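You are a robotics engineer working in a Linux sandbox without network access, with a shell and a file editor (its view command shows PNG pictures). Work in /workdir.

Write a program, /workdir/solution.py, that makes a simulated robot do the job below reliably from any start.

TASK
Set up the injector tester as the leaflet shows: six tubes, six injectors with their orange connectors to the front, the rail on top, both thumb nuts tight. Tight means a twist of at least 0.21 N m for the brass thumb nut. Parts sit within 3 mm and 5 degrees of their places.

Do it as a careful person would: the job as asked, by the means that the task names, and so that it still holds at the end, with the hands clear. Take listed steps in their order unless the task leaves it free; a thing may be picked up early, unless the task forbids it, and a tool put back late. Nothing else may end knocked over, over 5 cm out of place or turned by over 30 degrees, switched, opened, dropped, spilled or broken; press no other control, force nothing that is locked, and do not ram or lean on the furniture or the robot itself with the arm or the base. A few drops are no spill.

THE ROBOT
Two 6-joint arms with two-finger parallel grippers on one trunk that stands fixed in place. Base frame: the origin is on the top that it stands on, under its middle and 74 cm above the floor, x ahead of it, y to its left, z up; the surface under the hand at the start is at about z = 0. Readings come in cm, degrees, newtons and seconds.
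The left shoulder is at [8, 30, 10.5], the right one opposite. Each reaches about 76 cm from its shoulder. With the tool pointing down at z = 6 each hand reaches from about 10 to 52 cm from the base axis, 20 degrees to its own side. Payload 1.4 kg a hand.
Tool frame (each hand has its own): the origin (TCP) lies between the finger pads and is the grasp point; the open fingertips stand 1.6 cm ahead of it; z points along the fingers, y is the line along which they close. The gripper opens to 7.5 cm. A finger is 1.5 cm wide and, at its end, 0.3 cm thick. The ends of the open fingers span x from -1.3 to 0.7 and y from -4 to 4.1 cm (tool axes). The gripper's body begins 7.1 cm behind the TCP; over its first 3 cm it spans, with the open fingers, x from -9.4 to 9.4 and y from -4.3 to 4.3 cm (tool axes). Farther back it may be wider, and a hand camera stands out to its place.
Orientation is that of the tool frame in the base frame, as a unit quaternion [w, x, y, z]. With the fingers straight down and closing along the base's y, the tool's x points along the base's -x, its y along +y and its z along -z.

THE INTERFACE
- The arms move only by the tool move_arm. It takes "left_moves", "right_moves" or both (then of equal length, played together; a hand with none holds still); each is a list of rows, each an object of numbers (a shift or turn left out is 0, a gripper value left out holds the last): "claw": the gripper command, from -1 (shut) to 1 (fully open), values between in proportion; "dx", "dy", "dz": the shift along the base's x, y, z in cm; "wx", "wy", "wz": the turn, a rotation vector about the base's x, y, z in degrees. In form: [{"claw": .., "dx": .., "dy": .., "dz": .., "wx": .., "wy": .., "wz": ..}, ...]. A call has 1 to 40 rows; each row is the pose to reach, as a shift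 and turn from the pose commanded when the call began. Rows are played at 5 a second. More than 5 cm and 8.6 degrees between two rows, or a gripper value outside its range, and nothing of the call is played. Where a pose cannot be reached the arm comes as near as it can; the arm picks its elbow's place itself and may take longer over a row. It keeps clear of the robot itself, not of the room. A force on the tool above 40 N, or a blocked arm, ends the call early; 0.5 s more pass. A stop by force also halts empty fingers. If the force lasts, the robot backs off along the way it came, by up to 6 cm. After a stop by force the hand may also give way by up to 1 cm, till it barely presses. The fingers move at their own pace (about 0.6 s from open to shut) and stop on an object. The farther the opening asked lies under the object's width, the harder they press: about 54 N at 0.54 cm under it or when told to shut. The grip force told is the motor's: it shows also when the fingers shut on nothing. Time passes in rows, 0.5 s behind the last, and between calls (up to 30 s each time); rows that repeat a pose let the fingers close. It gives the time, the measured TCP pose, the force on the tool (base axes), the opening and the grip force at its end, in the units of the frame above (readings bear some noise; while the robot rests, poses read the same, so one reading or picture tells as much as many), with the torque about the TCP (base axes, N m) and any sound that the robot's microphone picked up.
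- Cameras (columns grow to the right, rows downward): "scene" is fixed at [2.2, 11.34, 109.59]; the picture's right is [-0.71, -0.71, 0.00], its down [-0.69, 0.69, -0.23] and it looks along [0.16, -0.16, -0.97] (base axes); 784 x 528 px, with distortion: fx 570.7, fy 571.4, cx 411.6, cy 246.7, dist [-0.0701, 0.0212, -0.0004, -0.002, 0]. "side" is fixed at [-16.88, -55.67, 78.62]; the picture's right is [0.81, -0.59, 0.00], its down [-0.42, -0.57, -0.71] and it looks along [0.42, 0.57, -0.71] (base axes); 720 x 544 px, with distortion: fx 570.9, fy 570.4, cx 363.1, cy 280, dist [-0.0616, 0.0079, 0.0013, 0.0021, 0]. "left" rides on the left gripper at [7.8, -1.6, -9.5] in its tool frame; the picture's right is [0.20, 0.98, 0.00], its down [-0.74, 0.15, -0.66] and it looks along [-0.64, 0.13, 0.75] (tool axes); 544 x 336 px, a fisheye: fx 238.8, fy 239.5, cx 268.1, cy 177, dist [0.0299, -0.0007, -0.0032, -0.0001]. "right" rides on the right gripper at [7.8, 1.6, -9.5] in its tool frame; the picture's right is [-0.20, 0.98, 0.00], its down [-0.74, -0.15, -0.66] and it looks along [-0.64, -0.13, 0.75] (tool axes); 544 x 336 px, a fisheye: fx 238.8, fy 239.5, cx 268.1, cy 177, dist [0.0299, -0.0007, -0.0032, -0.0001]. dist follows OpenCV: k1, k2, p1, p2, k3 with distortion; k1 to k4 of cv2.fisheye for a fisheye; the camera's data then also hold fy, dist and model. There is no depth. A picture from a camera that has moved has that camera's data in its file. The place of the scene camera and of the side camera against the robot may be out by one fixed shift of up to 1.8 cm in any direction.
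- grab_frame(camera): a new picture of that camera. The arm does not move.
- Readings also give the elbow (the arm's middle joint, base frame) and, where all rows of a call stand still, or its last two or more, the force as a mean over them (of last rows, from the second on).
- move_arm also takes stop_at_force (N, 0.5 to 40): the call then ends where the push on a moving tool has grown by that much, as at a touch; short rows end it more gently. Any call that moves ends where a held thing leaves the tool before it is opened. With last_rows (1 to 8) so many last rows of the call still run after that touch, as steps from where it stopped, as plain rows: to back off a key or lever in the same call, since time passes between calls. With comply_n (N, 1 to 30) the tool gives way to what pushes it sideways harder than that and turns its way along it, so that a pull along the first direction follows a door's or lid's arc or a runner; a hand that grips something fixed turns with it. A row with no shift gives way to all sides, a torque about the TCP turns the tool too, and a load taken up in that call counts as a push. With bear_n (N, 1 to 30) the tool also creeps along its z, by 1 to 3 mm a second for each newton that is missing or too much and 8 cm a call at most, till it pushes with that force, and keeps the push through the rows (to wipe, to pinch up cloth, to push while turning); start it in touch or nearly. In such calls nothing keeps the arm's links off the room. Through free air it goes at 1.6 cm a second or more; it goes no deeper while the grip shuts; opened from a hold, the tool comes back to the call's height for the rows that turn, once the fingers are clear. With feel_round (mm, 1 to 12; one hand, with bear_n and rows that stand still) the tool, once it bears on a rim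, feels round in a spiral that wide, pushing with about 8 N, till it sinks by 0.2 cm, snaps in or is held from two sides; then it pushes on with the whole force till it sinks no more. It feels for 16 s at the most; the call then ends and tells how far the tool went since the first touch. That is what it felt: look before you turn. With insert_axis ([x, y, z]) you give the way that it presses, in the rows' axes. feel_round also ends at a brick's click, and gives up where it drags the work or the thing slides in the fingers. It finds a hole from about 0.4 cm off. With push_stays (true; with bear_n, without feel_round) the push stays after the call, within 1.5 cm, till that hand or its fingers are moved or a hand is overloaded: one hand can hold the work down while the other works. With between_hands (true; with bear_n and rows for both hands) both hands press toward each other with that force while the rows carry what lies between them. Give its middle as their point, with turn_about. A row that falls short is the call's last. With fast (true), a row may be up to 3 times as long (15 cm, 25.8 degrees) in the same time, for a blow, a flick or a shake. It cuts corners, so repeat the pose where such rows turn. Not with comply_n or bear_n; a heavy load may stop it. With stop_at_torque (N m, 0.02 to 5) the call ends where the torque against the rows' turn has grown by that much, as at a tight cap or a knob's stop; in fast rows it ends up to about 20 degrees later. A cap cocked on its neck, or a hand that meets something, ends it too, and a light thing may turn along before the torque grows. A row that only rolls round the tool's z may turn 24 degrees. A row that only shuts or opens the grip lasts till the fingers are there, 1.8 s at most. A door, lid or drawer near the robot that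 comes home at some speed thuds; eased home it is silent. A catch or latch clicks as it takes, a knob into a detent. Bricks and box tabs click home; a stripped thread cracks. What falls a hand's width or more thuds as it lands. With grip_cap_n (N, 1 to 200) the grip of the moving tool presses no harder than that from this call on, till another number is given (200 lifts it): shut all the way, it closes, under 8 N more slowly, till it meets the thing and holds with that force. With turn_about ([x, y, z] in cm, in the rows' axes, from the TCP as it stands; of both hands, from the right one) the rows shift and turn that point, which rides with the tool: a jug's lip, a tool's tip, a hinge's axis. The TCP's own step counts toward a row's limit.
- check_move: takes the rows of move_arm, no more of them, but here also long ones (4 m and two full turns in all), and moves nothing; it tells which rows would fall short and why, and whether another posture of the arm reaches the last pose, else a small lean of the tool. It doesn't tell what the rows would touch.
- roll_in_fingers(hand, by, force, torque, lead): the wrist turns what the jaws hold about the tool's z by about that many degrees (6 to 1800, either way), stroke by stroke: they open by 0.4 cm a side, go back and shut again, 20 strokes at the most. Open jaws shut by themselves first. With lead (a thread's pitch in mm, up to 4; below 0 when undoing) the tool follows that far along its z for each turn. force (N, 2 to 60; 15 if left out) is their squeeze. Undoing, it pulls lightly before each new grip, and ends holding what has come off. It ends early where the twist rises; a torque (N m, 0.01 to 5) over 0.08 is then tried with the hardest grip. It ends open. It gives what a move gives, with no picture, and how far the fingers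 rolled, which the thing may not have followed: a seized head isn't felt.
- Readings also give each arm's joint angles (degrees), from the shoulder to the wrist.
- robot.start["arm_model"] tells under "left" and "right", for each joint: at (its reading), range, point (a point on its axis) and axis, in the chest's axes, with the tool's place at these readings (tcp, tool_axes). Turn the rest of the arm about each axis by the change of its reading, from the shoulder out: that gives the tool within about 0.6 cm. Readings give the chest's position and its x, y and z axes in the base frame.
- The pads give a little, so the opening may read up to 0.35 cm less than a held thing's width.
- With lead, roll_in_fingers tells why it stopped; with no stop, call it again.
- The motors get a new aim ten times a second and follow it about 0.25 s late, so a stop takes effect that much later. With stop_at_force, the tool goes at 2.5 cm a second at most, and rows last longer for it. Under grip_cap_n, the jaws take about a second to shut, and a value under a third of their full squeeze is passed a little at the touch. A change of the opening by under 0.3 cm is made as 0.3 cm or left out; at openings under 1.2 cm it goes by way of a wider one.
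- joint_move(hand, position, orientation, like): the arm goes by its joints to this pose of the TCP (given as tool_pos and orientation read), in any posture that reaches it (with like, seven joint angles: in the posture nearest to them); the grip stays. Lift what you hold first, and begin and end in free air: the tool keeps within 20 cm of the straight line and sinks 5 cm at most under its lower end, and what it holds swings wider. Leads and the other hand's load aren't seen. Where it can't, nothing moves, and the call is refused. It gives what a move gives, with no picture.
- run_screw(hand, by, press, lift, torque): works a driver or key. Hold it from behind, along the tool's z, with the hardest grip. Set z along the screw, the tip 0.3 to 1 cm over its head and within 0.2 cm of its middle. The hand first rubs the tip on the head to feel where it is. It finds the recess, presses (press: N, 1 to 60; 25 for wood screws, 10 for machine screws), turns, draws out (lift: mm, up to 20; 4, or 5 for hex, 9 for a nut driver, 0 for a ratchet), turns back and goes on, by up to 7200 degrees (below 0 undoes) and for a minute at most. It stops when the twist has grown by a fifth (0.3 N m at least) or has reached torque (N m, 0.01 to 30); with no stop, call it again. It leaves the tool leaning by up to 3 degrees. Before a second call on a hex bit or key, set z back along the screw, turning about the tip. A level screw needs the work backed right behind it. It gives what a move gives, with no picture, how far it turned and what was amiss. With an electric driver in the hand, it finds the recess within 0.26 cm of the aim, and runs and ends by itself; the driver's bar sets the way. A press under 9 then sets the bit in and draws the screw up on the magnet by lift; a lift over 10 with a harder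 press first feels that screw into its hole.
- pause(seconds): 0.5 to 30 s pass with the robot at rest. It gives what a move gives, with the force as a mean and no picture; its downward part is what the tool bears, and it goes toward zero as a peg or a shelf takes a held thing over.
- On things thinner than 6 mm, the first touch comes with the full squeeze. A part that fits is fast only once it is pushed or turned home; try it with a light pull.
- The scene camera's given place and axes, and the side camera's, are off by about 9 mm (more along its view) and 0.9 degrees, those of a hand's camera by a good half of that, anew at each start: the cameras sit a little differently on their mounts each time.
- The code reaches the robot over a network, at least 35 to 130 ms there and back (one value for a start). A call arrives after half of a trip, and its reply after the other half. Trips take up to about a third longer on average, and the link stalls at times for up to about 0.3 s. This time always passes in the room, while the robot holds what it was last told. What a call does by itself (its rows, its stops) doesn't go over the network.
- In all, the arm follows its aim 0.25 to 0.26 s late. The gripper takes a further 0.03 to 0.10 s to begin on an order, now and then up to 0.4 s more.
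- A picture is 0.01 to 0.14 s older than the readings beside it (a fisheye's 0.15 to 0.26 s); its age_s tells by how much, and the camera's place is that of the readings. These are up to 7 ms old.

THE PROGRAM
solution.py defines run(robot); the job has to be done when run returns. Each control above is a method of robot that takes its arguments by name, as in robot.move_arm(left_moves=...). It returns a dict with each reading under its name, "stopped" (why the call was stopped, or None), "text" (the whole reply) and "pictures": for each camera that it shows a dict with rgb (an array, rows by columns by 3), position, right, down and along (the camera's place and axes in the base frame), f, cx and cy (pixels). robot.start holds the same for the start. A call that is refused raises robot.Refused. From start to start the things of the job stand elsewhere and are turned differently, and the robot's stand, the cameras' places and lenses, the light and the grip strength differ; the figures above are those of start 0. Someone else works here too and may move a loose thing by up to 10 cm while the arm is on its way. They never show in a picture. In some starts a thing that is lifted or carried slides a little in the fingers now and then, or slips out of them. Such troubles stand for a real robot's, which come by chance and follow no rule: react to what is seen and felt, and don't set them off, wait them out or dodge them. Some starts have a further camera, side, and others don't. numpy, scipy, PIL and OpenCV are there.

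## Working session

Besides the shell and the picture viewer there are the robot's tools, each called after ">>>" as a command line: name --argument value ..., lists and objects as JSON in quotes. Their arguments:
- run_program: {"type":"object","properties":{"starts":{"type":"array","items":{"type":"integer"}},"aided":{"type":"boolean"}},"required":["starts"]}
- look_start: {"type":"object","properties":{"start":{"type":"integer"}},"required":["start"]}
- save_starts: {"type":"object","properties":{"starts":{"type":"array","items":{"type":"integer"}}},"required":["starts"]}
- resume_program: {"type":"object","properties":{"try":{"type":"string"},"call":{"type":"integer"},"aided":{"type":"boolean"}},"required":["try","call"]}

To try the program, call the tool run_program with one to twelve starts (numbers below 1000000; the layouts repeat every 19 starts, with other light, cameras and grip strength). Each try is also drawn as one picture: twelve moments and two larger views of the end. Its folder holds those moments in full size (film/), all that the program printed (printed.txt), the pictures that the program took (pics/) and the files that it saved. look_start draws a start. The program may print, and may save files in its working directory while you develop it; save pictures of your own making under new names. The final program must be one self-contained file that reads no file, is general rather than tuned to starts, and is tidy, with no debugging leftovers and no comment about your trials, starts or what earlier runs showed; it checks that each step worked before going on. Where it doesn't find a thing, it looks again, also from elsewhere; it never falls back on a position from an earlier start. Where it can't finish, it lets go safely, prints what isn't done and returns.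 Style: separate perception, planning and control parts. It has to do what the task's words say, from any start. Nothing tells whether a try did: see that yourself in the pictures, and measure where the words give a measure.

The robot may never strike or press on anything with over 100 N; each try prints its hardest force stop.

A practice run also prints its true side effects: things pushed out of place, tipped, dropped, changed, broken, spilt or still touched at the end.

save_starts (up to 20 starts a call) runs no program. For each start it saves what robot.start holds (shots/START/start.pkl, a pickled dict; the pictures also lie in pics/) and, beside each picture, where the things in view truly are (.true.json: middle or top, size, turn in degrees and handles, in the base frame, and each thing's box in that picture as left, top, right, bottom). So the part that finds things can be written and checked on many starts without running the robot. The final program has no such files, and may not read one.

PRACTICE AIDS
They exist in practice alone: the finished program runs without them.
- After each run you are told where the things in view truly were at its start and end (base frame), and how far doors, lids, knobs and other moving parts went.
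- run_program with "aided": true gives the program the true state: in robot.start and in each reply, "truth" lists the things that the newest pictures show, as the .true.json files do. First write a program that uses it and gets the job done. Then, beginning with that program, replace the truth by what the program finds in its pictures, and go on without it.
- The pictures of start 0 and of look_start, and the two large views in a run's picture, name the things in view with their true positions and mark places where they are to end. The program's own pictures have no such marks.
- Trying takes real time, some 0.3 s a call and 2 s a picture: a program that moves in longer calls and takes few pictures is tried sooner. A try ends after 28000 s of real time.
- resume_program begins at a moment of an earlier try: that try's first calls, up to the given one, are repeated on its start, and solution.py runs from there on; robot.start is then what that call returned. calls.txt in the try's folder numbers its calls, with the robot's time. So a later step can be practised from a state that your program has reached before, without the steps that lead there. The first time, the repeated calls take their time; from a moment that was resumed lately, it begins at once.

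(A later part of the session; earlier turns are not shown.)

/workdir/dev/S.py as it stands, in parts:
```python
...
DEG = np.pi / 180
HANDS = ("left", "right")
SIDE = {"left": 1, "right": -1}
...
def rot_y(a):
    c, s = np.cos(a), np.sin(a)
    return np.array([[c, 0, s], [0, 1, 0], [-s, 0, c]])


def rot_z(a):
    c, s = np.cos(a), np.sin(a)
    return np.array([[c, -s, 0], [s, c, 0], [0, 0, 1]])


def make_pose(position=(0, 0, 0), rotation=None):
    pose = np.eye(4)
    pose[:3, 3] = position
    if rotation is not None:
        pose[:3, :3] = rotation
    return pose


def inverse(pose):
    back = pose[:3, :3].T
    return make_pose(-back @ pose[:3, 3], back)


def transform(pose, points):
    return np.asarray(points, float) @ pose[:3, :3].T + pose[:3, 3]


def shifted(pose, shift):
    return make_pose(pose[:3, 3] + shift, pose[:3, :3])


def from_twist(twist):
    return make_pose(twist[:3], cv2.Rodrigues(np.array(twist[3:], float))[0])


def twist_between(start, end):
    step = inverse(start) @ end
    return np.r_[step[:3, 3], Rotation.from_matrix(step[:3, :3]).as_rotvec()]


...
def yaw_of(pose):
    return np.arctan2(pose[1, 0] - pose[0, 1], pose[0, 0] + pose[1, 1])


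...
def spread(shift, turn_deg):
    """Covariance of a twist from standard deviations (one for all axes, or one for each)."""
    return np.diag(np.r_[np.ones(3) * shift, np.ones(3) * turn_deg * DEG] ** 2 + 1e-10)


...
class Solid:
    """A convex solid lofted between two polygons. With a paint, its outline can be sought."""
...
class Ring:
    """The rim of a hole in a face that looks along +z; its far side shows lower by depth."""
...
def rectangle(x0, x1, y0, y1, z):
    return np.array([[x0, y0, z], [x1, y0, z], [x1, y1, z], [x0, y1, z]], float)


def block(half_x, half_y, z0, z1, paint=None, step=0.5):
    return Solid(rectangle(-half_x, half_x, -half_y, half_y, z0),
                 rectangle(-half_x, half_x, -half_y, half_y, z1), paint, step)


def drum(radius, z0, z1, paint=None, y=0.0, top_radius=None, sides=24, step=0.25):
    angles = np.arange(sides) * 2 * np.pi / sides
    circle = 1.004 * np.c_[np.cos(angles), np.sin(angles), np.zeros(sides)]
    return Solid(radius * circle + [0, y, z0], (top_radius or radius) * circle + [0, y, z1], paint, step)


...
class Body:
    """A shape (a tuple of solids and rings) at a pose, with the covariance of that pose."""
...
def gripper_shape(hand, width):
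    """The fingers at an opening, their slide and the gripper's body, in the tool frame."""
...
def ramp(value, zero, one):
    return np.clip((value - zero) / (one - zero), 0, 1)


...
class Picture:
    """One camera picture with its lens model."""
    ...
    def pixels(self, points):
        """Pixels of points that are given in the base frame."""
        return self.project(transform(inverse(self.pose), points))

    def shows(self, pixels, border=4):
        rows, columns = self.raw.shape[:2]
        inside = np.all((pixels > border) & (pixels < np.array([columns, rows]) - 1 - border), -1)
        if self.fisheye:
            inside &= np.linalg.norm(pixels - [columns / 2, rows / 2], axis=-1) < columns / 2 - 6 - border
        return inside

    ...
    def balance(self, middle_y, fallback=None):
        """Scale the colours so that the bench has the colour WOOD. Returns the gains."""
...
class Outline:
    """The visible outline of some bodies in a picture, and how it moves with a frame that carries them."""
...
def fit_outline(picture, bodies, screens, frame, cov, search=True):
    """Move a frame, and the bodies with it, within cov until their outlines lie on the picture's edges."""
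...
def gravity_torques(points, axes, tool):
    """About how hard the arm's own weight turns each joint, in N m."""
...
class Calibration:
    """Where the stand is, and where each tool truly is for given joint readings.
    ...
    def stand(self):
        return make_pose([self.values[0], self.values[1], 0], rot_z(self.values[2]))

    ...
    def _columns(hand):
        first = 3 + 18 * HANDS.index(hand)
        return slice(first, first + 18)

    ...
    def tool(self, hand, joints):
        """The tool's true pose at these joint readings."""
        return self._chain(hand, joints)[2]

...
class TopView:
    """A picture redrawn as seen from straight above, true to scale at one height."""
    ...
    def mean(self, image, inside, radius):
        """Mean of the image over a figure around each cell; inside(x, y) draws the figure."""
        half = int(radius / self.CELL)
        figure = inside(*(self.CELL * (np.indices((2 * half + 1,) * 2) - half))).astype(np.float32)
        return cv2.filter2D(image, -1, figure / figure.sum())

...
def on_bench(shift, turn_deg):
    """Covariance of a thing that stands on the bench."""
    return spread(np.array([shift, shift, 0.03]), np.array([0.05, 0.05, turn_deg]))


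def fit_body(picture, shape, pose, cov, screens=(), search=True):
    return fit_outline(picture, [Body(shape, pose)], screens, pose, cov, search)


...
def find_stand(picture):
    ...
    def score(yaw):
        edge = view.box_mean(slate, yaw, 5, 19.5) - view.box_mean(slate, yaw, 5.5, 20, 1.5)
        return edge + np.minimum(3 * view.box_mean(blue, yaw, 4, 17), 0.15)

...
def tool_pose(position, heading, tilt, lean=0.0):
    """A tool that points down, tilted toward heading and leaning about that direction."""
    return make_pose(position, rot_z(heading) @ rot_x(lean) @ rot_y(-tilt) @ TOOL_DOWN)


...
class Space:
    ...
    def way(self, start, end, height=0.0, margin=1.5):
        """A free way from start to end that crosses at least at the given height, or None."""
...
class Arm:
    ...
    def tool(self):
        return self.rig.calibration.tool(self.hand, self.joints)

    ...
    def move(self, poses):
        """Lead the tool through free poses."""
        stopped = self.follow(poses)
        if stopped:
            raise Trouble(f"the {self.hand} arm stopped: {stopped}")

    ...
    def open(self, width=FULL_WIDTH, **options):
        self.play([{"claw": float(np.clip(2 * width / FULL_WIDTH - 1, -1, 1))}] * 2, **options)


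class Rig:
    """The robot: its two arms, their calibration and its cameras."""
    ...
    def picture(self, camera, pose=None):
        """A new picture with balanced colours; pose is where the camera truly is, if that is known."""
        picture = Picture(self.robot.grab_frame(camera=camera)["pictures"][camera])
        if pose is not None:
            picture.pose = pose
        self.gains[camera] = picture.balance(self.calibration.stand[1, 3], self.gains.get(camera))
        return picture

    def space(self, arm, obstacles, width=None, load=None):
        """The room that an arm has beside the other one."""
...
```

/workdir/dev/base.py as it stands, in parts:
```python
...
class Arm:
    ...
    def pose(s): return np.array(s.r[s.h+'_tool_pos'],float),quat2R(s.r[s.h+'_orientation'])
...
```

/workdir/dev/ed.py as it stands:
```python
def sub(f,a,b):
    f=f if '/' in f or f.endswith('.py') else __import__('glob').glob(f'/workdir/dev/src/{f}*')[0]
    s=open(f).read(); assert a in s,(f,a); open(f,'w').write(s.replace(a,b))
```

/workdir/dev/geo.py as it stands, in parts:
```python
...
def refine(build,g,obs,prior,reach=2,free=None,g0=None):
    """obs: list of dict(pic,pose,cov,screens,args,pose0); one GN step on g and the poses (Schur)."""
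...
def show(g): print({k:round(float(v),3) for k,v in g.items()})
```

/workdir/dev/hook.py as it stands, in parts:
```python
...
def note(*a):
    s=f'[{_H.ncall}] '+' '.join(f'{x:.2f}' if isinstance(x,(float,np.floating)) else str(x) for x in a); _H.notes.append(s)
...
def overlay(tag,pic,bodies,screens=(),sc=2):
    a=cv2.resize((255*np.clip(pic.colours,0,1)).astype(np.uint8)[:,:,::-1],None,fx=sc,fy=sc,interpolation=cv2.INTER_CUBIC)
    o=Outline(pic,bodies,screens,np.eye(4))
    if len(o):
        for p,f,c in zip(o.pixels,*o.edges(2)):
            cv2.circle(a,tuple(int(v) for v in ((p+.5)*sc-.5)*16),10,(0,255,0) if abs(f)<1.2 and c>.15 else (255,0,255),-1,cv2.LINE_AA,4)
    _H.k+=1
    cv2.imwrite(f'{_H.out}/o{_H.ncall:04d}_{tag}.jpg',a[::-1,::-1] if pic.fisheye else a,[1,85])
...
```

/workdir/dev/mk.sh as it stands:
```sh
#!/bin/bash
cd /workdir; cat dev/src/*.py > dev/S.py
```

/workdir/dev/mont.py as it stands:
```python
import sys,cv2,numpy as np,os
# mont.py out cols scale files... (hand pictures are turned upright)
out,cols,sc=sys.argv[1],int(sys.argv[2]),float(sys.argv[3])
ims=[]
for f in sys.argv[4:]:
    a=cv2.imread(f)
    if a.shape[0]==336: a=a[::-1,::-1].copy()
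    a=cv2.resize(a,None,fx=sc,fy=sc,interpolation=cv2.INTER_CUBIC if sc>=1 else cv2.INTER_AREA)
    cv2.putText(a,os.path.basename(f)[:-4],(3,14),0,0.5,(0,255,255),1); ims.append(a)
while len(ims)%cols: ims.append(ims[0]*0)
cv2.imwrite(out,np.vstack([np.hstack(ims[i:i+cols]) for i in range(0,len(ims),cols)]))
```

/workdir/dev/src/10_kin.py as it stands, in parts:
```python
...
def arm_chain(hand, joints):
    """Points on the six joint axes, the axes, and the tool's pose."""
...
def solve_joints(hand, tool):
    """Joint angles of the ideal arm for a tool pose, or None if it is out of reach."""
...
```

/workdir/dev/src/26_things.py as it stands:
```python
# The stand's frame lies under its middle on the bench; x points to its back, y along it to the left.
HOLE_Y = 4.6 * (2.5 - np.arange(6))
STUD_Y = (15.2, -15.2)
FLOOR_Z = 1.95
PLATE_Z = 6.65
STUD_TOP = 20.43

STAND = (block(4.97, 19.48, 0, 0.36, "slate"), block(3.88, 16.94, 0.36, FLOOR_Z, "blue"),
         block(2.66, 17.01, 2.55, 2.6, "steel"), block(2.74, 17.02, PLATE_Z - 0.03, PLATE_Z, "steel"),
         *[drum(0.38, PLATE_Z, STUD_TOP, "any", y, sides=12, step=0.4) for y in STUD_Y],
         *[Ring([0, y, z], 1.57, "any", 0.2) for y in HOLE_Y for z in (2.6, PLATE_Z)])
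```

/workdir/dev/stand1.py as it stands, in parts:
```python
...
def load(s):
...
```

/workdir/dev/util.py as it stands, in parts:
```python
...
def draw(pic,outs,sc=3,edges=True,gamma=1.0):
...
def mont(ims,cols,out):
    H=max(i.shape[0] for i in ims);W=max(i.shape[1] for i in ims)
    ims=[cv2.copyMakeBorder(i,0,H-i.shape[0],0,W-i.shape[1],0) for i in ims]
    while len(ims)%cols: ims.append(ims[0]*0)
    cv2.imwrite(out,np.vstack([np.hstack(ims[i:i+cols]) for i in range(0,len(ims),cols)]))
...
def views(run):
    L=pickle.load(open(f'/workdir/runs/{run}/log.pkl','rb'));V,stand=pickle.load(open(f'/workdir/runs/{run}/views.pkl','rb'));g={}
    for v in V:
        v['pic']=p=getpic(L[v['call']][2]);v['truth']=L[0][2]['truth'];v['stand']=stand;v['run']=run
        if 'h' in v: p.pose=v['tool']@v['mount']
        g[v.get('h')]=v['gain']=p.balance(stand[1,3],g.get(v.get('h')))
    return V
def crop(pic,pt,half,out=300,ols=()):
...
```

View /workdir/v/a.png

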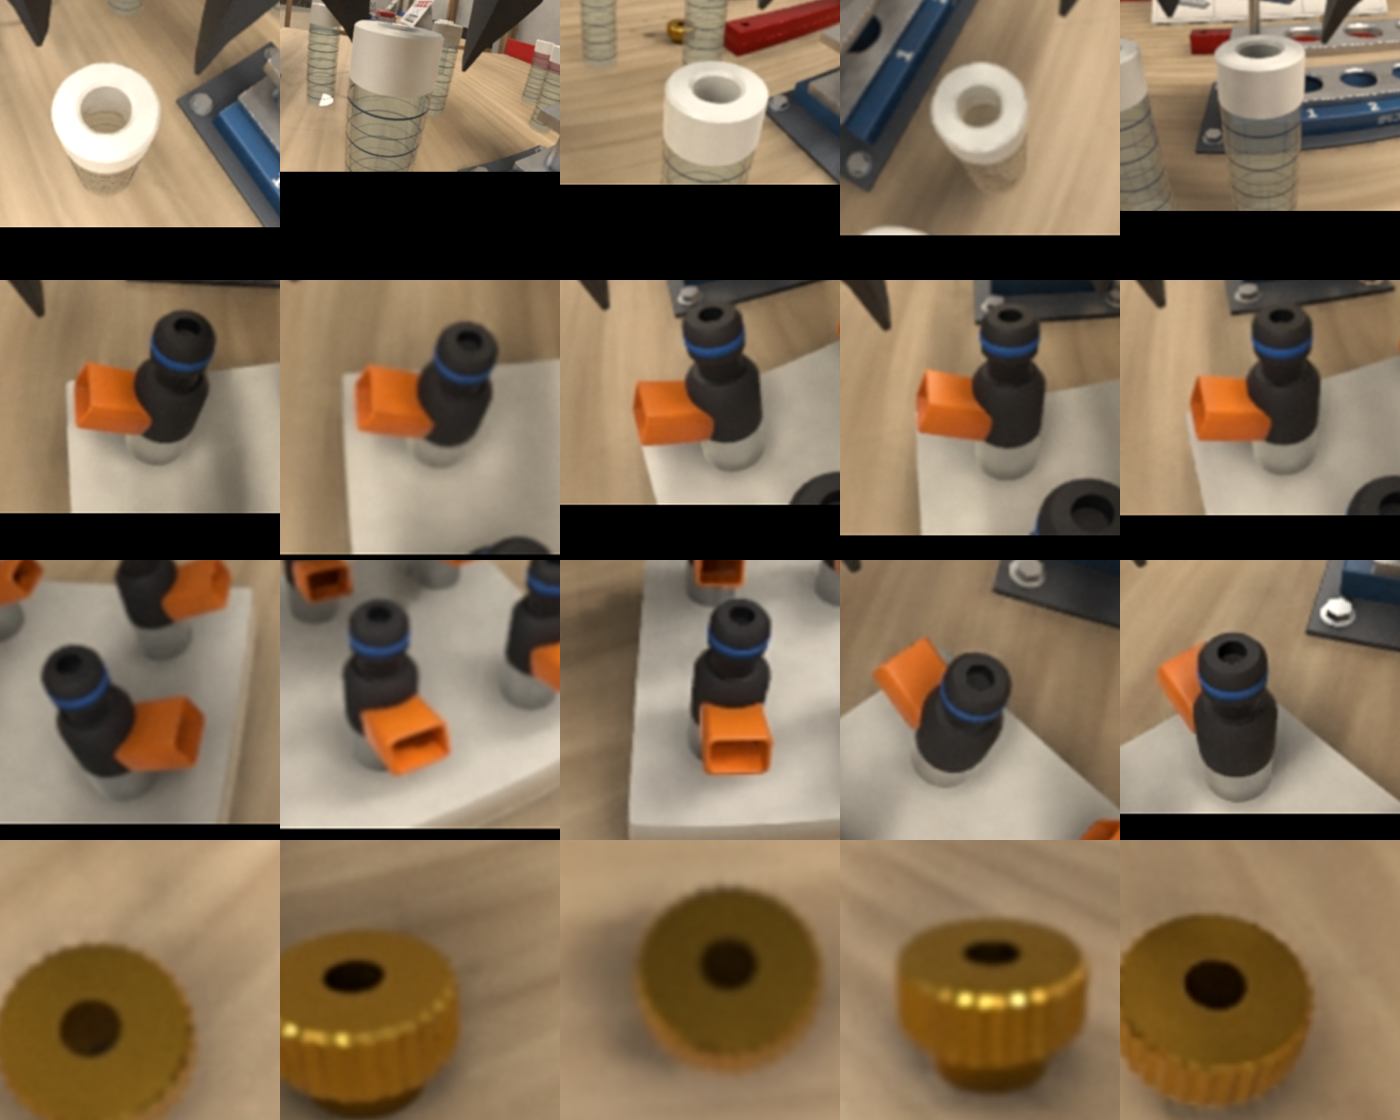

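```bash
cd /workdir/dev; cat > t0.py <<'E'
from util import *
V=views('006_start1')+views('006_start7')
vs=[v for v in V if v['tag']=='red fuel rail']
ims=[]
for v in vs[1::4][:9]:
    v['pic'].raw=v['pic'].colours; ims.append(draw(v['pic'],[],sc=.9))
mont(ims,3,'../v/a.png')
E
python3 t0.py
cat > shp.py <<'E'
from geo import *
import sys
V=views('006_start1')+views('006_start7')
def tube(g): return (drum(g['rb'],0,g['zc'],'any'),drum(g['rc'],g['zc'],g['z1'],'white'),drum(g['rc'],g['z1'],10,'white',top_radius=g['rt']),Ring([0,0,10],g['rh'],'any',g['dh']))
def nut(g): return (drum(g['r0'],0,g['z0'],'brass'),drum(g['r1'],g['z0'],g['z1'],'brass'),Ring([0,0,g['z2']],g['rh'],'shade',count=12))
def inj(g):
    P=make_pose([0,0,g['cz']],rot_y(g['ca']-np.pi/2))
    return (drum(g['rs'],1.6,g['z0'],'any'),drum(g['rb'],g['z0'],g['z1'],'black'),drum(g['rb'],g['z1'],g['z2'],'black',top_radius=g['rn']),drum(g['rn'],g['z2'],g['z3'],'black'),
      drum(g['ro'],g['z3'],g['z4'],'blue'),drum(g['rk'],g['z4'],g['z5'],'black'),drum(g['rk'],g['z5'],g['z6'],'black',top_radius=g['rt']),
      Solid(*[transform(P,rectangle(-g['ch'],g['ch'],-g['cw'],g['cw'],z)) for z in (.5,g['cl'])],'orange',.15))
def rail(g): return (block(g['hx'],g['hy'],g['z0'],g['z1'],'red'),drum(g['r1'],g['z1'],g['z2'],'brass'),drum(g['r2'],g['z2'],g['z3'],'brass'),*[Ring([0,s*g['yh'],g['z1']],g['rh'],'shade',count=12) for s in (1,-1)])
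K=dict(tube=('measuring tube',tube,dict(rb=1.4,zc=8.,rc=1.5,z1=9.85,rt=1.35,rh=.75,dh=.05),0),
 nut=('brass thumb nut',nut,dict(r0=.9,z0=.8,r1=1.38,z1=1.85,z2=1.9,rh=.42),0),
 inj=('fuel injector',inj,dict(rs=.87,z0=2.7,rb=.93,z1=4.7,z2=5.1,rn=.58,z3=5.8,ro=.72,z4=6.05,rk=.68,z5=6.5,z6=6.8,rt=.5,cz=3.4,ca=.45,ch=.55,cw=.75,cl=2.5),.6),
 rail=('red fuel rail',rail,dict(hx=1.3,hy=16.8,z0=0.,z1=2.4,r1=.8,z2=3.1,r2=.5,z3=4.1,yh=15.2,rh=.5),0))
if __name__=='__main__':
  for kind in sys.argv[1:]:
    name,build,g0,z=K[kind];g=dict(g0);obs=[]
    for v in V:
        if 'h' not in v: continue
        p=v['pic']
        for i,t in enumerate(v['truth']):
            if t['name']!=name: continue
            c=np.array(t['centre']);pose=make_pose([c[0],c[1],z],rot_z((t['yaw']+90)*DEG))
            if kind=='inj': pose=pose@make_pose([.75,0,0])
            if kind=='rail':
                if v['tag']!=name: continue
            elif np.linalg.norm(c-p.pose[:3,3])>19 or not p.shows(p.pixels(c),15): continue
            scr=[Body(gripper_shape(v['h'],7.5),v['tool'])]
            m=fit_body(p,build(g),pose,on_bench(.8,1.5),scr)
            if m.quality>.35: obs.append(dict(pic=p,pose=m.pose,screens=scr,cov=spread(.08,.3),id=(v['run'],i,v['h']),true=pose))
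    for it in range(10):
        for k in sorted({o['id'] for o in obs}):
            os_=[o for o in obs if o['id']==k];t=np.median([twist_between(o['true'],o['pose']) for o in os_],0)
            if it==9 and len(os_)>3: print('\n',k,len(os_),os_[0]['true'][:2,3],os_[0]['true'][:3,:3]@t[:3],t[3:]/DEG,np.std([o['pose'][:3,3] for o in os_],0),end='')
            for o in os_: o['pose0']=o['true']@from_twist(t*[1,1,0,0,0,1])
        g=refine(build,g,obs,{'*':.1},3 if it<5 else 2,g0=g0) if 1 else g
    print();show(g)
    obs.sort(key=lambda o:np.linalg.norm(o['pose'][:3,3]-o['pic'].pose[:3,3]));hz=dict(tube=(7,5),nut=(1,2),inj=(4.4,3.2),rail=(2,4))[kind]
    mont([crop(o['pic'],o['pose'][:3,3]+[0,0,hz[0]],hz[1],300,[Outline(o['pic'],[Body(build(g),o['pose'])],o['screens'],o['pose'])]) for o in obs[:16:2]],4,f'../v/{kind}.png')
E
python3 shp.py tube nut inj rail | sed 's/med [0-9. ]*; //g'; python3 mont.py ../v/b.png 1 1 ../v/tube.png ../v/inj.png ../v/rail.png
```

```text
 ('006_start1', 2, 'left') 5 [27.7 33.5] [-1.8    0.647 -0.055] [ 0.012 -0.041 -0.013] [0.045 0.012 0.025]
 ('006_start1', 4, 'left') 6 [15.8 34.4] [-1.826  0.219  0.061] [ 0.005 -0.058 -0.033] [0.049 0.012 0.031]
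 ('006_start7', 0, 'left') 6 [20.7 20. ] [-0.356 -0.104  0.021] [-0.072  0.099 -0.005] [0.031 0.029 0.027]
 ('006_start7', 2, 'left') 8 [20.6 25.9] [-0.176 -0.087  0.008] [0.036 0.016 0.042] [0.028 0.043 0.039]
{'rb': 1.474, 'zc': 8.217, 'rc': 1.516, 'z1': 9.97, 'rt': 1.477, 'rh': 0.743, 'dh': 0.112}

 ('006_start1', 14, 'right') 6 [ 40.9 -21.4] [-0.328  1.026 -0.028] [-0.004  0.005  0.027] [0.075 0.066 0.029]
 ('006_start7', 13, 'left') 8 [41.5 36.2] [-0.096 -0.426 -0.048] [-0.002  0.009  0.004] [0.03  0.065 0.034]
 ('006_start7', 14, 'right') 6 [ 42.4 -24.8] [-0.917 -0.344  0.039] [ 0.015 -0.008 -0.002] [0.087 0.084 0.029]
{'r0': 0.971, 'z0': 0.779, 'r1': 1.376, 'z1': 1.708, 'z2': 1.797, 'rh': 0.405}

 ('006_start1', 1, 'right') 10 [ 27.344 -25.109] [-0.01   0.688 -0.027] [-0.012 -0.012  1.313] [0.07  0.036 0.053]
 ('006_start1', 3, 'right') 8 [ 27.944 -30.109] [ 0.024  0.73  -0.074] [-0.065  0.041  0.871] [0.07  0.043 0.043]
 ('006_start1', 5, 'right') 4 [ 28.644 -35.109] [ 0.043  0.836 -0.065] [-0.095  0.049  0.729] [0.03  0.047 0.027]
 ('006_start1', 7, 'right') 11 [ 33.844 -24.309] [-0.111  0.883 -0.047] [0.029 0.028 0.679] [0.055 0.044 0.054]
 ('006_start1', 9, 'right') 4 [ 34.444 -29.309] [-0.079  0.964 -0.099] [-0.015  0.065  0.778] [0.09  0.026 0.071]
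 ('006_start7', 1, 'right') 6 [ 26.443 -22.386] [-0.973 -0.424  0.061] [-0.011  0.051 -0.391] [0.095 0.026 0.04 ]
 ('006_start7', 3, 'right') 5 [ 23.843 -26.686] [-0.822 -0.352  0.075] [-0.049 -0.002  0.136] [0.07  0.028 0.033]
 ('006_start7', 5, 'right') 6 [ 21.243 -30.986] [-0.852 -0.338  0.122] [-0.053  0.009  0.207] [0.085 0.032 0.064]
 ('006_start7', 7, 'right') 5 [ 31.943 -25.786] [-0.947 -0.45   0.025] [-0.005  0.014 -0.535] [0.094 0.069 0.052]
 ('006_start7', 9, 'right') 5 [ 29.443 -30.086] [-0.921 -0.296  0.069] [-0.007 -0.027  0.603] [0.045 0.026 0.03 ]
 ('006_start7', 11, 'right') 5 [ 26.843 -34.286] [-0.918 -0.42   0.129] [-0.041 -0.022  0.375] [0.038 0.037 0.051]
{'rs': 0.934, 'z0': 3.178, 'rb': 0.942, 'z1': 4.773, 'z2': 5.31, 'rn': 0.583, 'z3': 5.805, 'ro': 0.687, 'z4': 5.904, 'rk': 0.691, 'z5': 6.57, 'z6': 6.76, 'rt': 0.55, 'cz': 3.56, 'ca': 0.381, 'ch': 0.485, 'cw': 0.692, 'cl': 2.438}

 ('006_start1', 12, 'left') 6 [45.9  5.5] [-0.915  1.246  0.024] [-0.003  0.     1.886] [0.085 0.075 0.069]
 ('006_start1', 12, 'right') 7 [45.9  5.5] [-0.804  1.188 -0.005] [ 0.015 -0.008  1.633] [0.084 0.034 0.074]
 ('006_start7', 12, 'left') 9 [45.8 11.5] [-0.553 -0.482 -0.034] [-0.07   0.012 -0.649] [0.069 0.066 0.044]
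{'hx': 1.287, 'hy': 16.766, 'z0': -0.137, 'z1': 2.358, 'r1': 0.672, 'z2': 3.122, 'r2': 0.39, 'z3': 3.837, 'yh': 15.191, 'rh': 0.418}
```

View /workdir/v/a.png

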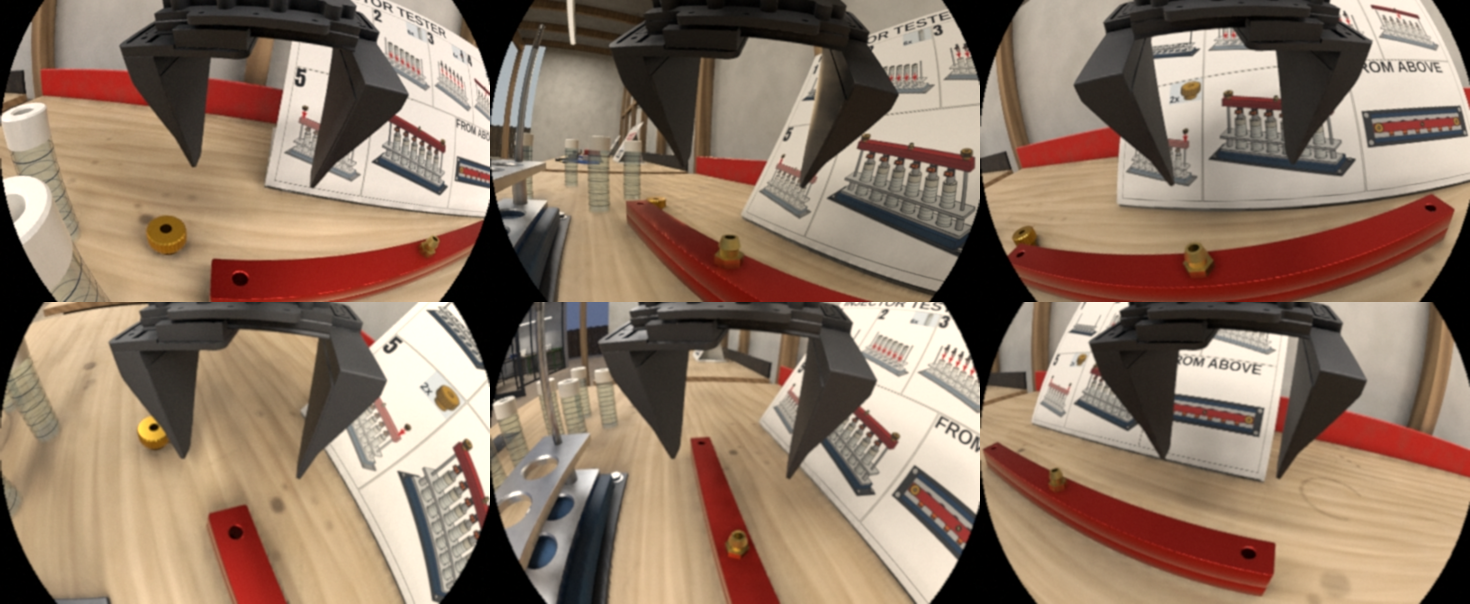

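View /workdir/v/b.png

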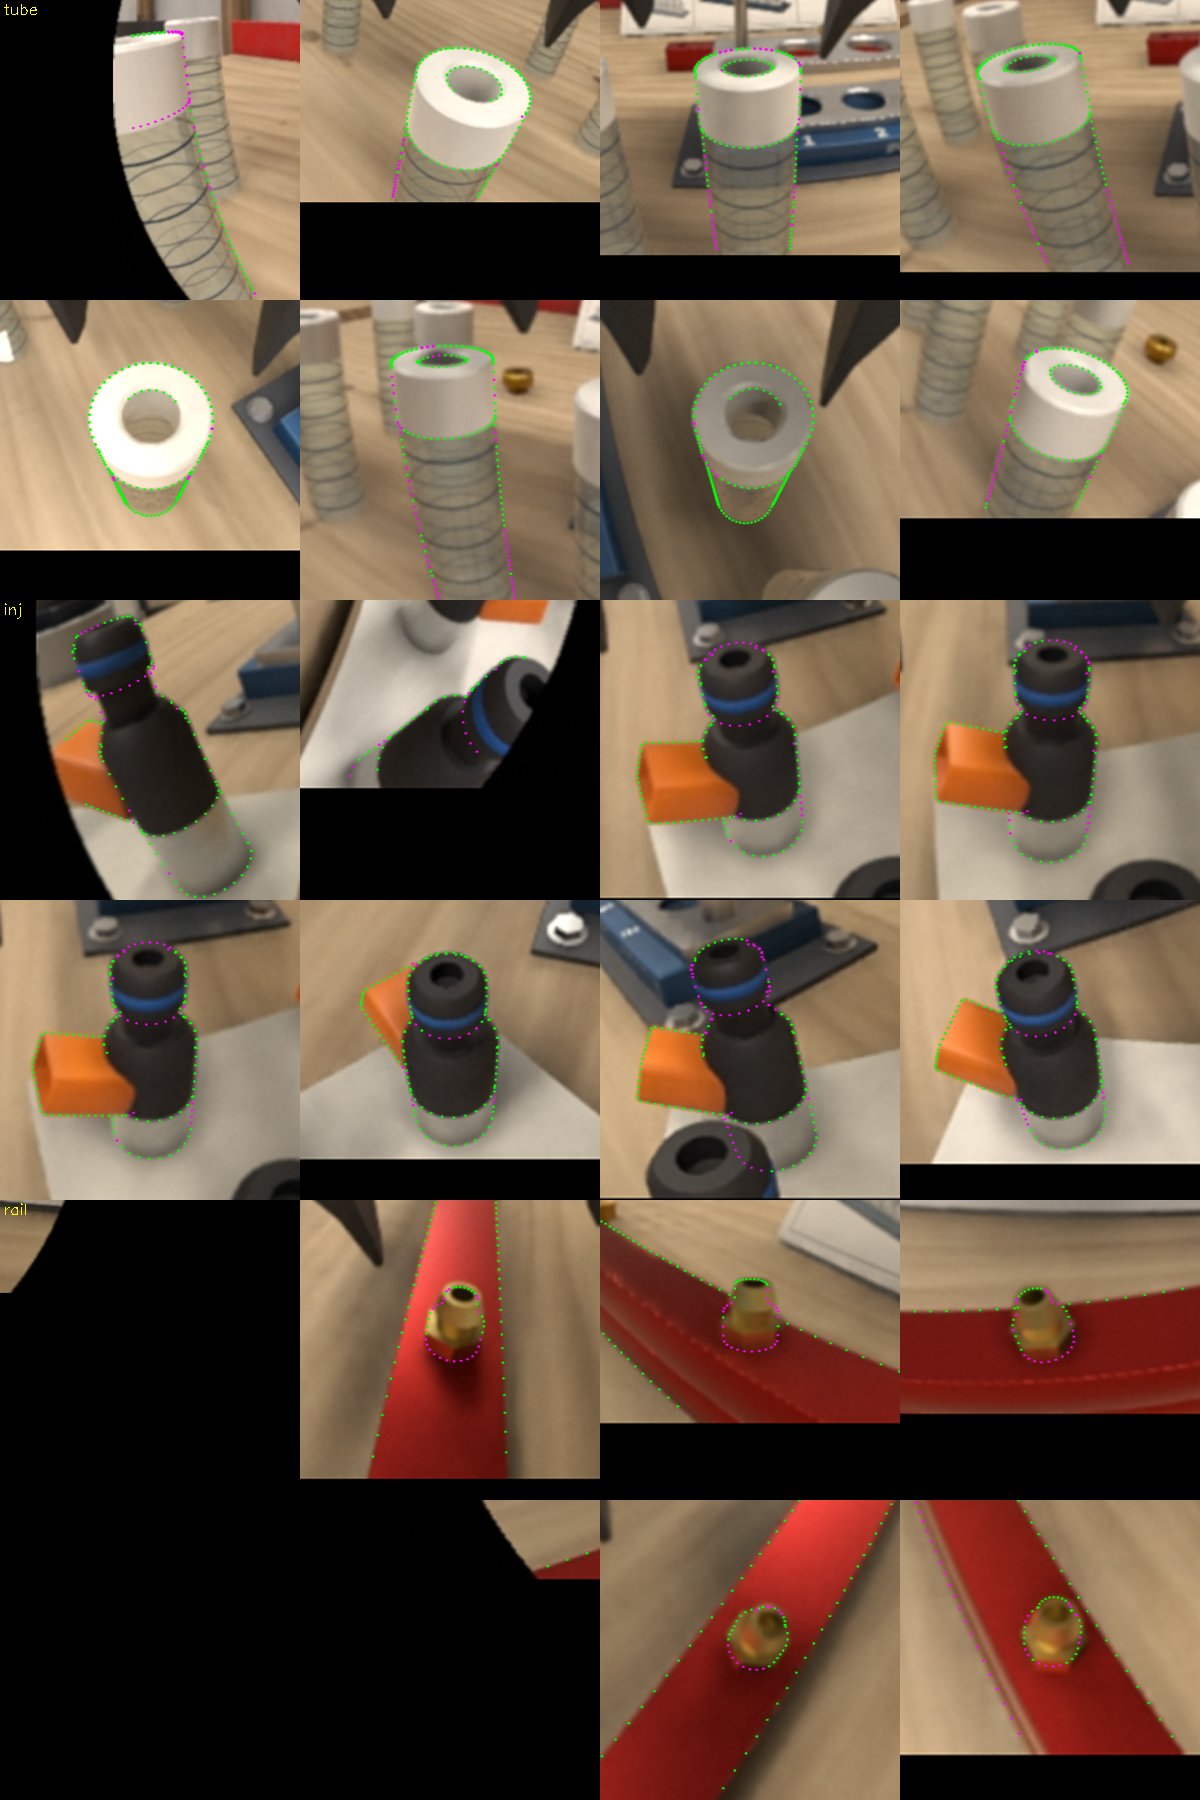

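```bash
cd /workdir/dev; cat >> src/26_things.py <<'E'
# A part's frame lies in the middle of its foot, and is turned like the stand's once it is in place.
def connector():
    slant = make_pose([0, 0, 3.56], rot_y(0.38 - np.pi / 2))
    return Solid(*[transform(slant, rectangle(-0.49, 0.49, -0.69, 0.69, z)) for z in (0.5, 2.44)], "orange", 0.15)


TUBE = (drum(1.48, 0, 8.21, "glass"), drum(1.51, 8.21, 10, "white"), Ring([0, 0, 10], 0.74, "any", 0.1))
INJECTOR = (drum(0.6, 0, 1.6), drum(0.93, 1.6, 3.18, "any"), drum(0.94, 3.18, 4.77, "black"),
            drum(0.94, 4.77, 5.3, "black", top_radius=0.58), drum(0.58, 5.3, 5.8, "black"),
            drum(0.69, 5.8, 6.57, "black"), drum(0.69, 6.57, 6.78, "black", top_radius=0.55),
            drum(0.71, 5.98, 6.24, "blue"), connector())
RAIL = (block(1.29, 16.78, 0, 2.38, "red", 0.35), drum(0.72, 2.38, 3.1), drum(0.45, 3.1, 4.05, "brass", sides=12),
        *[Ring([0, y, 2.38], 0.46, "shade", count=12) for y in STUD_Y])
NUT = (drum(0.97, 0, 0.78, "brass"), drum(1.38, 0.78, 1.72, "brass"), Ring([0, 0, 1.8], 0.41, "shade", count=12))
HOLDER = (block(5.75, 7.5, 0, 2.2, "white"),)


E
python3 - <<'E'
from ed import sub
sub('40','''            elif paint == "shade":''','''            elif paint == "glass":
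                score[rows] = 0.5 * ramp(np.linalg.norm(inner[rows] - outer[rows], axis=-1), 0.015, 0.1)
            elif paint == "shade":''')
E
./mk.sh; cat > cal2.py <<'E'
from util import *
from scipy.optimize import least_squares
SH={'measuring tube':(TUBE,0),'fuel injector':(INJECTOR,.6),'brass thumb nut':(NUT,0),'red fuel rail':(RAIL,0)}
for run in ('006_start1','006_start7'):
    V=[v for v in views(run) if 'h' in v];S=[];O=[]
    for v in V:
        p=v['pic'];scr=[Body(gripper_shape(v['h'],7.5),v['tool'])];tool=v['tool']
        m=fit_outline(p,[Body(STAND,v['stand'])],scr,tool,spread(.2,.4))
        if m.count>150 and m.quality>.5:
            W=np.linalg.inv(np.linalg.inv(m.information+1e-3*np.eye(6))+spread(.02,.05))
            S.append((v,inverse(v['stand'])@tool@inverse(m.pose)@tool,np.linalg.cholesky(W).T))
        for t in v['truth']:
            if t['name'] in SH and 'rail' not in t['name']:
                sh,z=SH[t['name']];c=np.array(t['centre']);pose=make_pose([c[0],c[1],z],rot_z((t['yaw']+90)*DEG))@make_pose([.75*(z>0),0,0])
                if np.linalg.norm(c-p.pose[:3,3])>19 or not p.shows(p.pixels(c),25): continue
                m=fit_body(p,sh,pose,spread(np.array([.9,.9,.3]),.3),scr)
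                if m.quality>.65: O.append((v,transform(inverse(tool),m.pose[:3,3]),pose[:3,3]))
    def T(x,v):
        a=x[3+24*HANDS.index(v['h']):][:24];q=v['q']
        return from_twist(a[18:24])@arm_chain(v['h'],q+a[:6]+(Calibration.SAG+a[6:12])*v['tq'])[2]@from_twist(a[12:18])
    for v in V: v['tq']=gravity_torques(*arm_chain(v['h'],v['q']))
    for bs,wo in ((1e-4,0),(2,0),(2,1)):
        sd=np.r_[DEG*np.array([1.5,1.5,2,3,2,3]),.3*Calibration.SAG+1e-6,.12,.12,.12,.25*DEG,.25*DEG,1e-6,bs,bs,bs,1e-6,1e-6,1e-6];sd=np.r_[50,50,1,sd,sd]
        def res(y,parts=False):
            x=y*sd;st=make_pose([x[0],x[1],0],rot_z(x[2]))
            a=np.array([W@twist_between(T(x,v),st@s) for v,s,W in S]);b=np.array([transform(T(x,v),l)-t for v,l,t in O])
            return (a,b) if parts else np.r_[a.ravel(),wo*b.ravel()/.2,y]
        y=np.zeros(51);y[:2]=V[0]['stand'][:2,3]/50
        y=least_squares(res,y,loss='soft_l1',f_scale=2,max_nfev=25).x;x=y*sd;a,b=res(y,True)
        print(run,bs,wo,len(S),'rms',np.sqrt((a**2).mean()).round(2),'obj',b.std(0),'stand',x[:2],(x[2]/DEG).round(2))
        for i,h in enumerate(HANDS):
            a=x[3+24*i:][:24];print('   ',(a[:6]/DEG).round(1),((a[6:12]+Calibration.SAG)/DEG)[1:5].round(2),a[12:15].round(2),'base',a[18:21].round(2))
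            if wo: e=np.array([T(x,v)[:3,3]-arm_chain(h,v['q'])[2][:3,3] for v in V if v['h']==h]);print('       tcp err',e.mean(0),e.std(0))
E
python3 cal2.py
```

```text
006_start1 0.0001 0 39 rms 1.62 obj [0.77  0.273 0.092] stand [30.583  5.781] 1.59
    [-1.8 -0.5 -0.7  3.8  0.1 -1.2] [0.07 0.23 0.45 1.28] [-0.05 -0.03  0.06] base [ 0.  0. -0.]
    [ 1.  -0.4  0.1 -0.3 -2.1  0.5] [0.06 0.01 0.42 0.86] [-0.02 -0.01 -0.06] base [-0. -0. -0.]
006_start1 2 0 39 rms 1.27 obj [0.224 0.097 0.077] stand [30.635  5.297] 0.35
    [-0.4 -0.3 -1.8  4.8  0.1 -1.2] [0.04 0.19 0.25 0.73] [-0.08 -0.04 -0.1 ] base [ 0.59  0.14 -0.69]
    [-0.  -0.2 -0.3 -0.2 -2.2  0.7] [0.05 0.05 0.31 0.73] [-0.08  0.05 -0.09] base [-0.64 -0.15 -0.09]
006_start1 2 1 39 rms 1.29 obj [0.097 0.07  0.075] stand [31.495  4.973] -0.07
    [ 0.  -0.3 -1.6  4.7  0.1 -1.2] [0.04 0.18 0.26 0.73] [-0.08 -0.04 -0.1 ] base [ 1.64 -0.01 -0.67]
       tcp err [ 0.285  0.553 -0.546] [0.403 0.752 0.414]
    [-0.5 -0.1 -0.5 -0.1 -2.2  0.6] [0.05 0.06 0.3  0.72] [-0.08  0.04 -0.09] base [-0.09 -0.27 -0.1 ]
       tcp err [-0.17   0.046 -0.102] [0.166 0.153 0.232]
006_start7 0.0001 0 46 rms 1.94 obj [0.334 0.159 0.126] stand [30.82   4.713] -0.61
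    [ 0.8 -0.  -0.4  0.3 -1.  -5.2] [0.05 0.14 0.19 0.24] [-0.09 -0.   -0.22] base [-0. -0.  0.]
    [ 1.   0.  -1.6  2.3  3.9 -2.4] [0.04 0.24 0.2  0.61] [-0.11  0.14  0.02] base [0. 0. 0.]
006_start7 2 0 46 rms 1.48 obj [0.334 0.122 0.106] stand [30.852  4.586] -0.65
    [ 0.6 -0.1 -0.   0.1 -1.  -5.3] [0.06 0.1  0.27 0.47] [-0.07  0.01 -0.17] base [-0.03 -0.3   0.16]
    [ 0.6 -0.3 -1.   2.5  3.9 -2.6] [0.06 0.14 0.26 0.65] [-0.06  0.04 -0.01] base [-0.02  0.29 -0.11]
006_start7 2 1 46 rms 1.49 obj [0.069 0.075 0.098] stand [31.479  5.017] 0.02
    [-0.1 -0.1 -0.1  0.2 -1.  -5.3] [0.06 0.12 0.26 0.47] [-0.07  0.01 -0.16] base [ 0.31 -0.16  0.15]
       tcp err [-0.009 -0.039 -0.14 ] [0.299 0.231 0.202]
    [ 1.2 -0.3 -0.8  2.5  3.9 -2.6] [0.06 0.11 0.29 0.61] [-0.06  0.03 -0.02] base [ 1.    0.45 -0.15]
       tcp err [ 0.374 -0.322 -0.276] [0.373 0.284 0.313]
```

```bash
cd /workdir/dev; python3 - <<'E'
from ed import sub
sub('50','''    sag under load and a small twist of the tool. Every sighting of the stand refines them.
    """

    SAG = DEG * np.array([0, 0.06, 0.3, 0.3, 0.7, 0])
    TOOL_NOISE = spread(0.08, 0.2)

    def __init__(self, stand):
        arm_mean = np.r_[np.zeros(6), self.SAG, np.zeros(6)]
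        arm_spread = np.r_[DEG * np.array([1.5, 1.5, 2, 3, 2, 3]), 0.3 * self.SAG + 1e-6,
                           0.12, 0.12, 0.12, 0.25 * DEG, 0.25 * DEG, 1e-6]
        self.prior = np.r_[stand[:2, 3], yaw_of(stand), arm_mean, arm_mean]
        self.precision = np.diag(np.r_[2, 2, 2 * DEG, arm_spread, arm_spread] ** -2.0)
        self.values, self.cov = self.prior.copy(), np.linalg.inv(self.precision)
        self.sightings = []
''','''    sag under load, a small twist of the tool and a shift of the whole arm. Every sighting
    of the stand refines them.
    """

    SAG = DEG * np.array([0, 0.055, 0.13, 0.27, 0.62, 0])
    HOME = DEG * np.array([0, 25, 71, 84, 90, 0])
    TOOL_NOISE = spread(0.06, 0.17)

    def __init__(self, stand):
        arm_mean = np.r_[np.zeros(6), self.SAG, -0.07, 0, -0.09, np.zeros(6)]
        self.prior = np.r_[stand[:2, 3], yaw_of(stand), arm_mean, arm_mean]
        self.cov = block_diag(np.diag([2, 2, 2 * DEG]) ** 2, *[self._arm_cov(hand) for hand in HANDS])
        self.values, self.precision = self.prior.copy(), np.linalg.inv(self.cov)
        self.sightings = []

    def _arm_cov(self, hand):
        """At home the fingertips are read nearly right, so the arm's shift makes up for its offsets there."""
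        root = np.diag(np.r_[DEG * np.array([1, 1, 1.5, 3, 2.5, 3]), 0.35 * self.SAG + 1e-5,
                             0.06, 0.06, 0.1, 0.25 * DEG, 0.25 * DEG, 1e-5, 0.5, 0.5, 0.5])
        points, axes, tool = arm_chain(hand, self.HOME)
        root[18:] -= np.cross(axes, tool[:3, 3] - points).T @ root[:6]
        return root @ root.T
''')
sub('50','''        first = 3 + 18 * HANDS.index(hand)
        return slice(first, first + 18)
''','''        first = 3 + 21 * HANDS.index(hand)
        return slice(first, first + 21)

    def _errors(self, hand):
        values = self.values[self._columns(hand)]
        return values[:6], values[6:12], values[12:18], values[18:]
''')
sub('50','offsets, sag, twist = self.values[self._columns(hand)].reshape(3, 6)','offsets, sag, twist, shift = self._errors(hand)')
sub('50','return points, axes, tool @ from_twist(twist)','return points + shift, axes, shifted(tool @ from_twist(twist), shift)')
sub('50','solve_joints(hand, tool @ inverse(from_twist(twist)))','solve_joints(hand, shifted(tool, -shift) @ inverse(from_twist(twist)))')
sub('50','np.c_[by_joint, by_joint * torques, np.eye(6)]','np.c_[by_joint, by_joint * torques, np.eye(6), np.eye(6, 3) @ tool[:3, :3].T]')
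sub('00','from scipy.spatial.distance','from scipy.linalg import block_diag\nfrom scipy.spatial.distance')
E
cat > p5.py <<'E'
def run(robot):
    rig=Rig(robot)
    st=find_stand(rig.picture('scene')); rig.calibration=cal=Calibration(st.pose)
    LEAF=(Solid(rectangle(20,40,-24,24,0),rectangle(30,40,-24,24,27)),)
    for arm in rig.arms.values():
        h=arm.hand
        arm.move(rig.space(arm,[Body(STAND,cal.stand),Body(LEAF,cal.stand)]).way(arm.tool,tool_pose([-2,SIDE[h]*55,24],SIDE[h]*108*DEG,25*DEG),11.5))
    rig.picture('scene');rig.picture('side')
E
./mk.sh; cat > t0.py <<'E'
from util import *
ims=[]
for s in range(19):
    r=pickle.load(open(f'../shots/{s}/start.pkl','rb'))
    T=[t for c in r['pictures'] for t in json.load(open(f'../shots/{s}/pics/000_{c}.true.json'))]
    lf=[t for t in T if t['name']=='leaflet']
    print(s,np.round(r['left_tool_pos']),np.round(r['right_tool_pos']),np.round(r['pictures']['scene']['position']),r['pictures']['scene']['rgb'].shape[:2],round(r['pictures']['scene']['f']),[(t['centre'],t['yaw']) for t in lf[:1]])
    p=Picture(r['pictures']['scene']);p.balance(0);v=TopView(p,0)
    ims.append((255*np.clip(v.colours,0,1)).astype(np.uint8)[::-1,::-1,::-1].copy())
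mont([cv2.resize(i,None,fx=.62,fy=.62,interpolation=cv2.INTER_AREA) for i in ims[1:]],3,'../v/a.png')
E
python3 t0.py
```

```text
Traceback (most recent call last):
  File "/workdir/dev/t0.py", line 6, in <module>
    lf=[t for t in T if t['name']=='leaflet']
                        ~^^^^^^^^
TypeError: string indices must be integers, not 'str'
```

View /workdir/v/a.png

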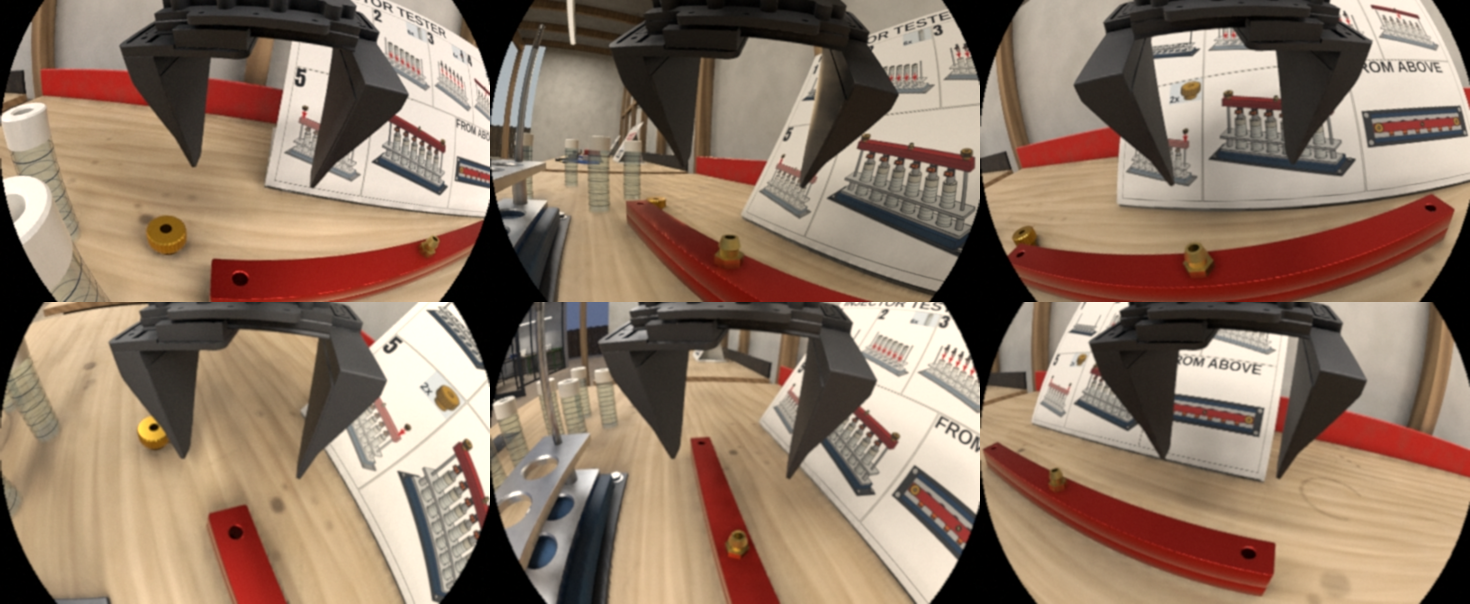

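```bash
cd /workdir/dev; rm ../v/a.png; head -c 300 ../shots/0/pics/000_scene.true.json; echo; sed -i "s/for t in json.load(open(f'..\/shots\/{s}\/pics\/000_{c}.true.json'))\]/for v in json.load(open(f'..\/shots\/{s}\/pics\/000_{c}.true.json')).values() if isinstance(v,list) for t in v]/" t0.py; python3 t0.py
```

```text
{"time_s": 0.0, "things": [{"name": "measuring tube", "centre": [25.7, 26.5, 5.0], "size": [3.0, 3.0, 10.0], "yaw": 5.0, "tilt": 0, "foot_top_z": [0.0, 10.0], "box": [254, 345, 284, 364]}, {"name": "fuel injector", "centre": [19.3, -30.2, 4.0], "size": [1.9, 3.4, 6.8], "yaw": -70.0, "tilt": 0, "foot
0 [40. 30. 14.] [ 40. -30.  14.] [  2.  11. 110.] (528, 784) 571 []
1 [40. 30. 13.] [ 40. -30.  13.] [  1.  11. 108.] (528, 784) 599 []
2 [40. 30. 13.] [ 40. -30.  13.] [ 23.   9. 112.] (528, 784) 567 []
3 [40. 30. 13.] [ 40. -30.  13.] [  3.  -9. 106.] (528, 784) 506 []
4 [40. 30. 14.] [ 40. -30.  13.] [  8.  15. 102.] (528, 784) 520 []
5 [40. 30. 11.] [ 22. -51.  13.] [  4.   9. 111.] (528, 784) 546 []
6 [40. 30. 12.] [ 40. -30.  13.] [ 42.   6. 108.] (528, 784) 608 []
7 [40. 30. 13.] [ 40. -30.  13.] [ 43.   0. 108.] (528, 784) 568 []
8 [40. 30. 13.] [ 40. -30.  13.] [  6.  20. 105.] (528, 784) 571 []
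9 [16. 54. 12.] [ 40. -30.  13.] [  7.  12. 114.] (528, 784) 583 []
10 [40. 30. 13.] [ 22. -51.  13.] [ 12.  -8. 109.] (528, 784) 605 []
11 [40. 30. 13.] [ 40. -30.  13.] [ 42.  28. 107.] (528, 784) 480 []
12 [40. 30. 13.] [ 40. -30.  13.] [ 49.   1. 108.] (528, 784) 591 []
13 [40. 30. 13.] [ 40. -30.  12.] [ 36.  11. 105.] (528, 784) 491 []
14 [40. 30. 14.] [ 40. -30.  13.] [  2. -46. 109.] (528, 784) 474 [([62.6, -28.9, 13.3], -85.0)]
15 [40. 30. 13.] [ 40. -30.  13.] [  9.   4. 108.] (528, 784) 686 []
16 [40. 30. 13.] [ 40. -30.  13.] [ 11.  15. 105.] (528, 784) 499 []
17 [40. 30. 14.] [ 40. -30.  13.] [ 50. -34. 143.] (528, 784) 696 []
18 [40. 30. 13.] [ 40. -30.  13.] [ 26.  11. 120.] (528, 784) 551 [([58.9, 18.2, 13.3], -88.0)]
```

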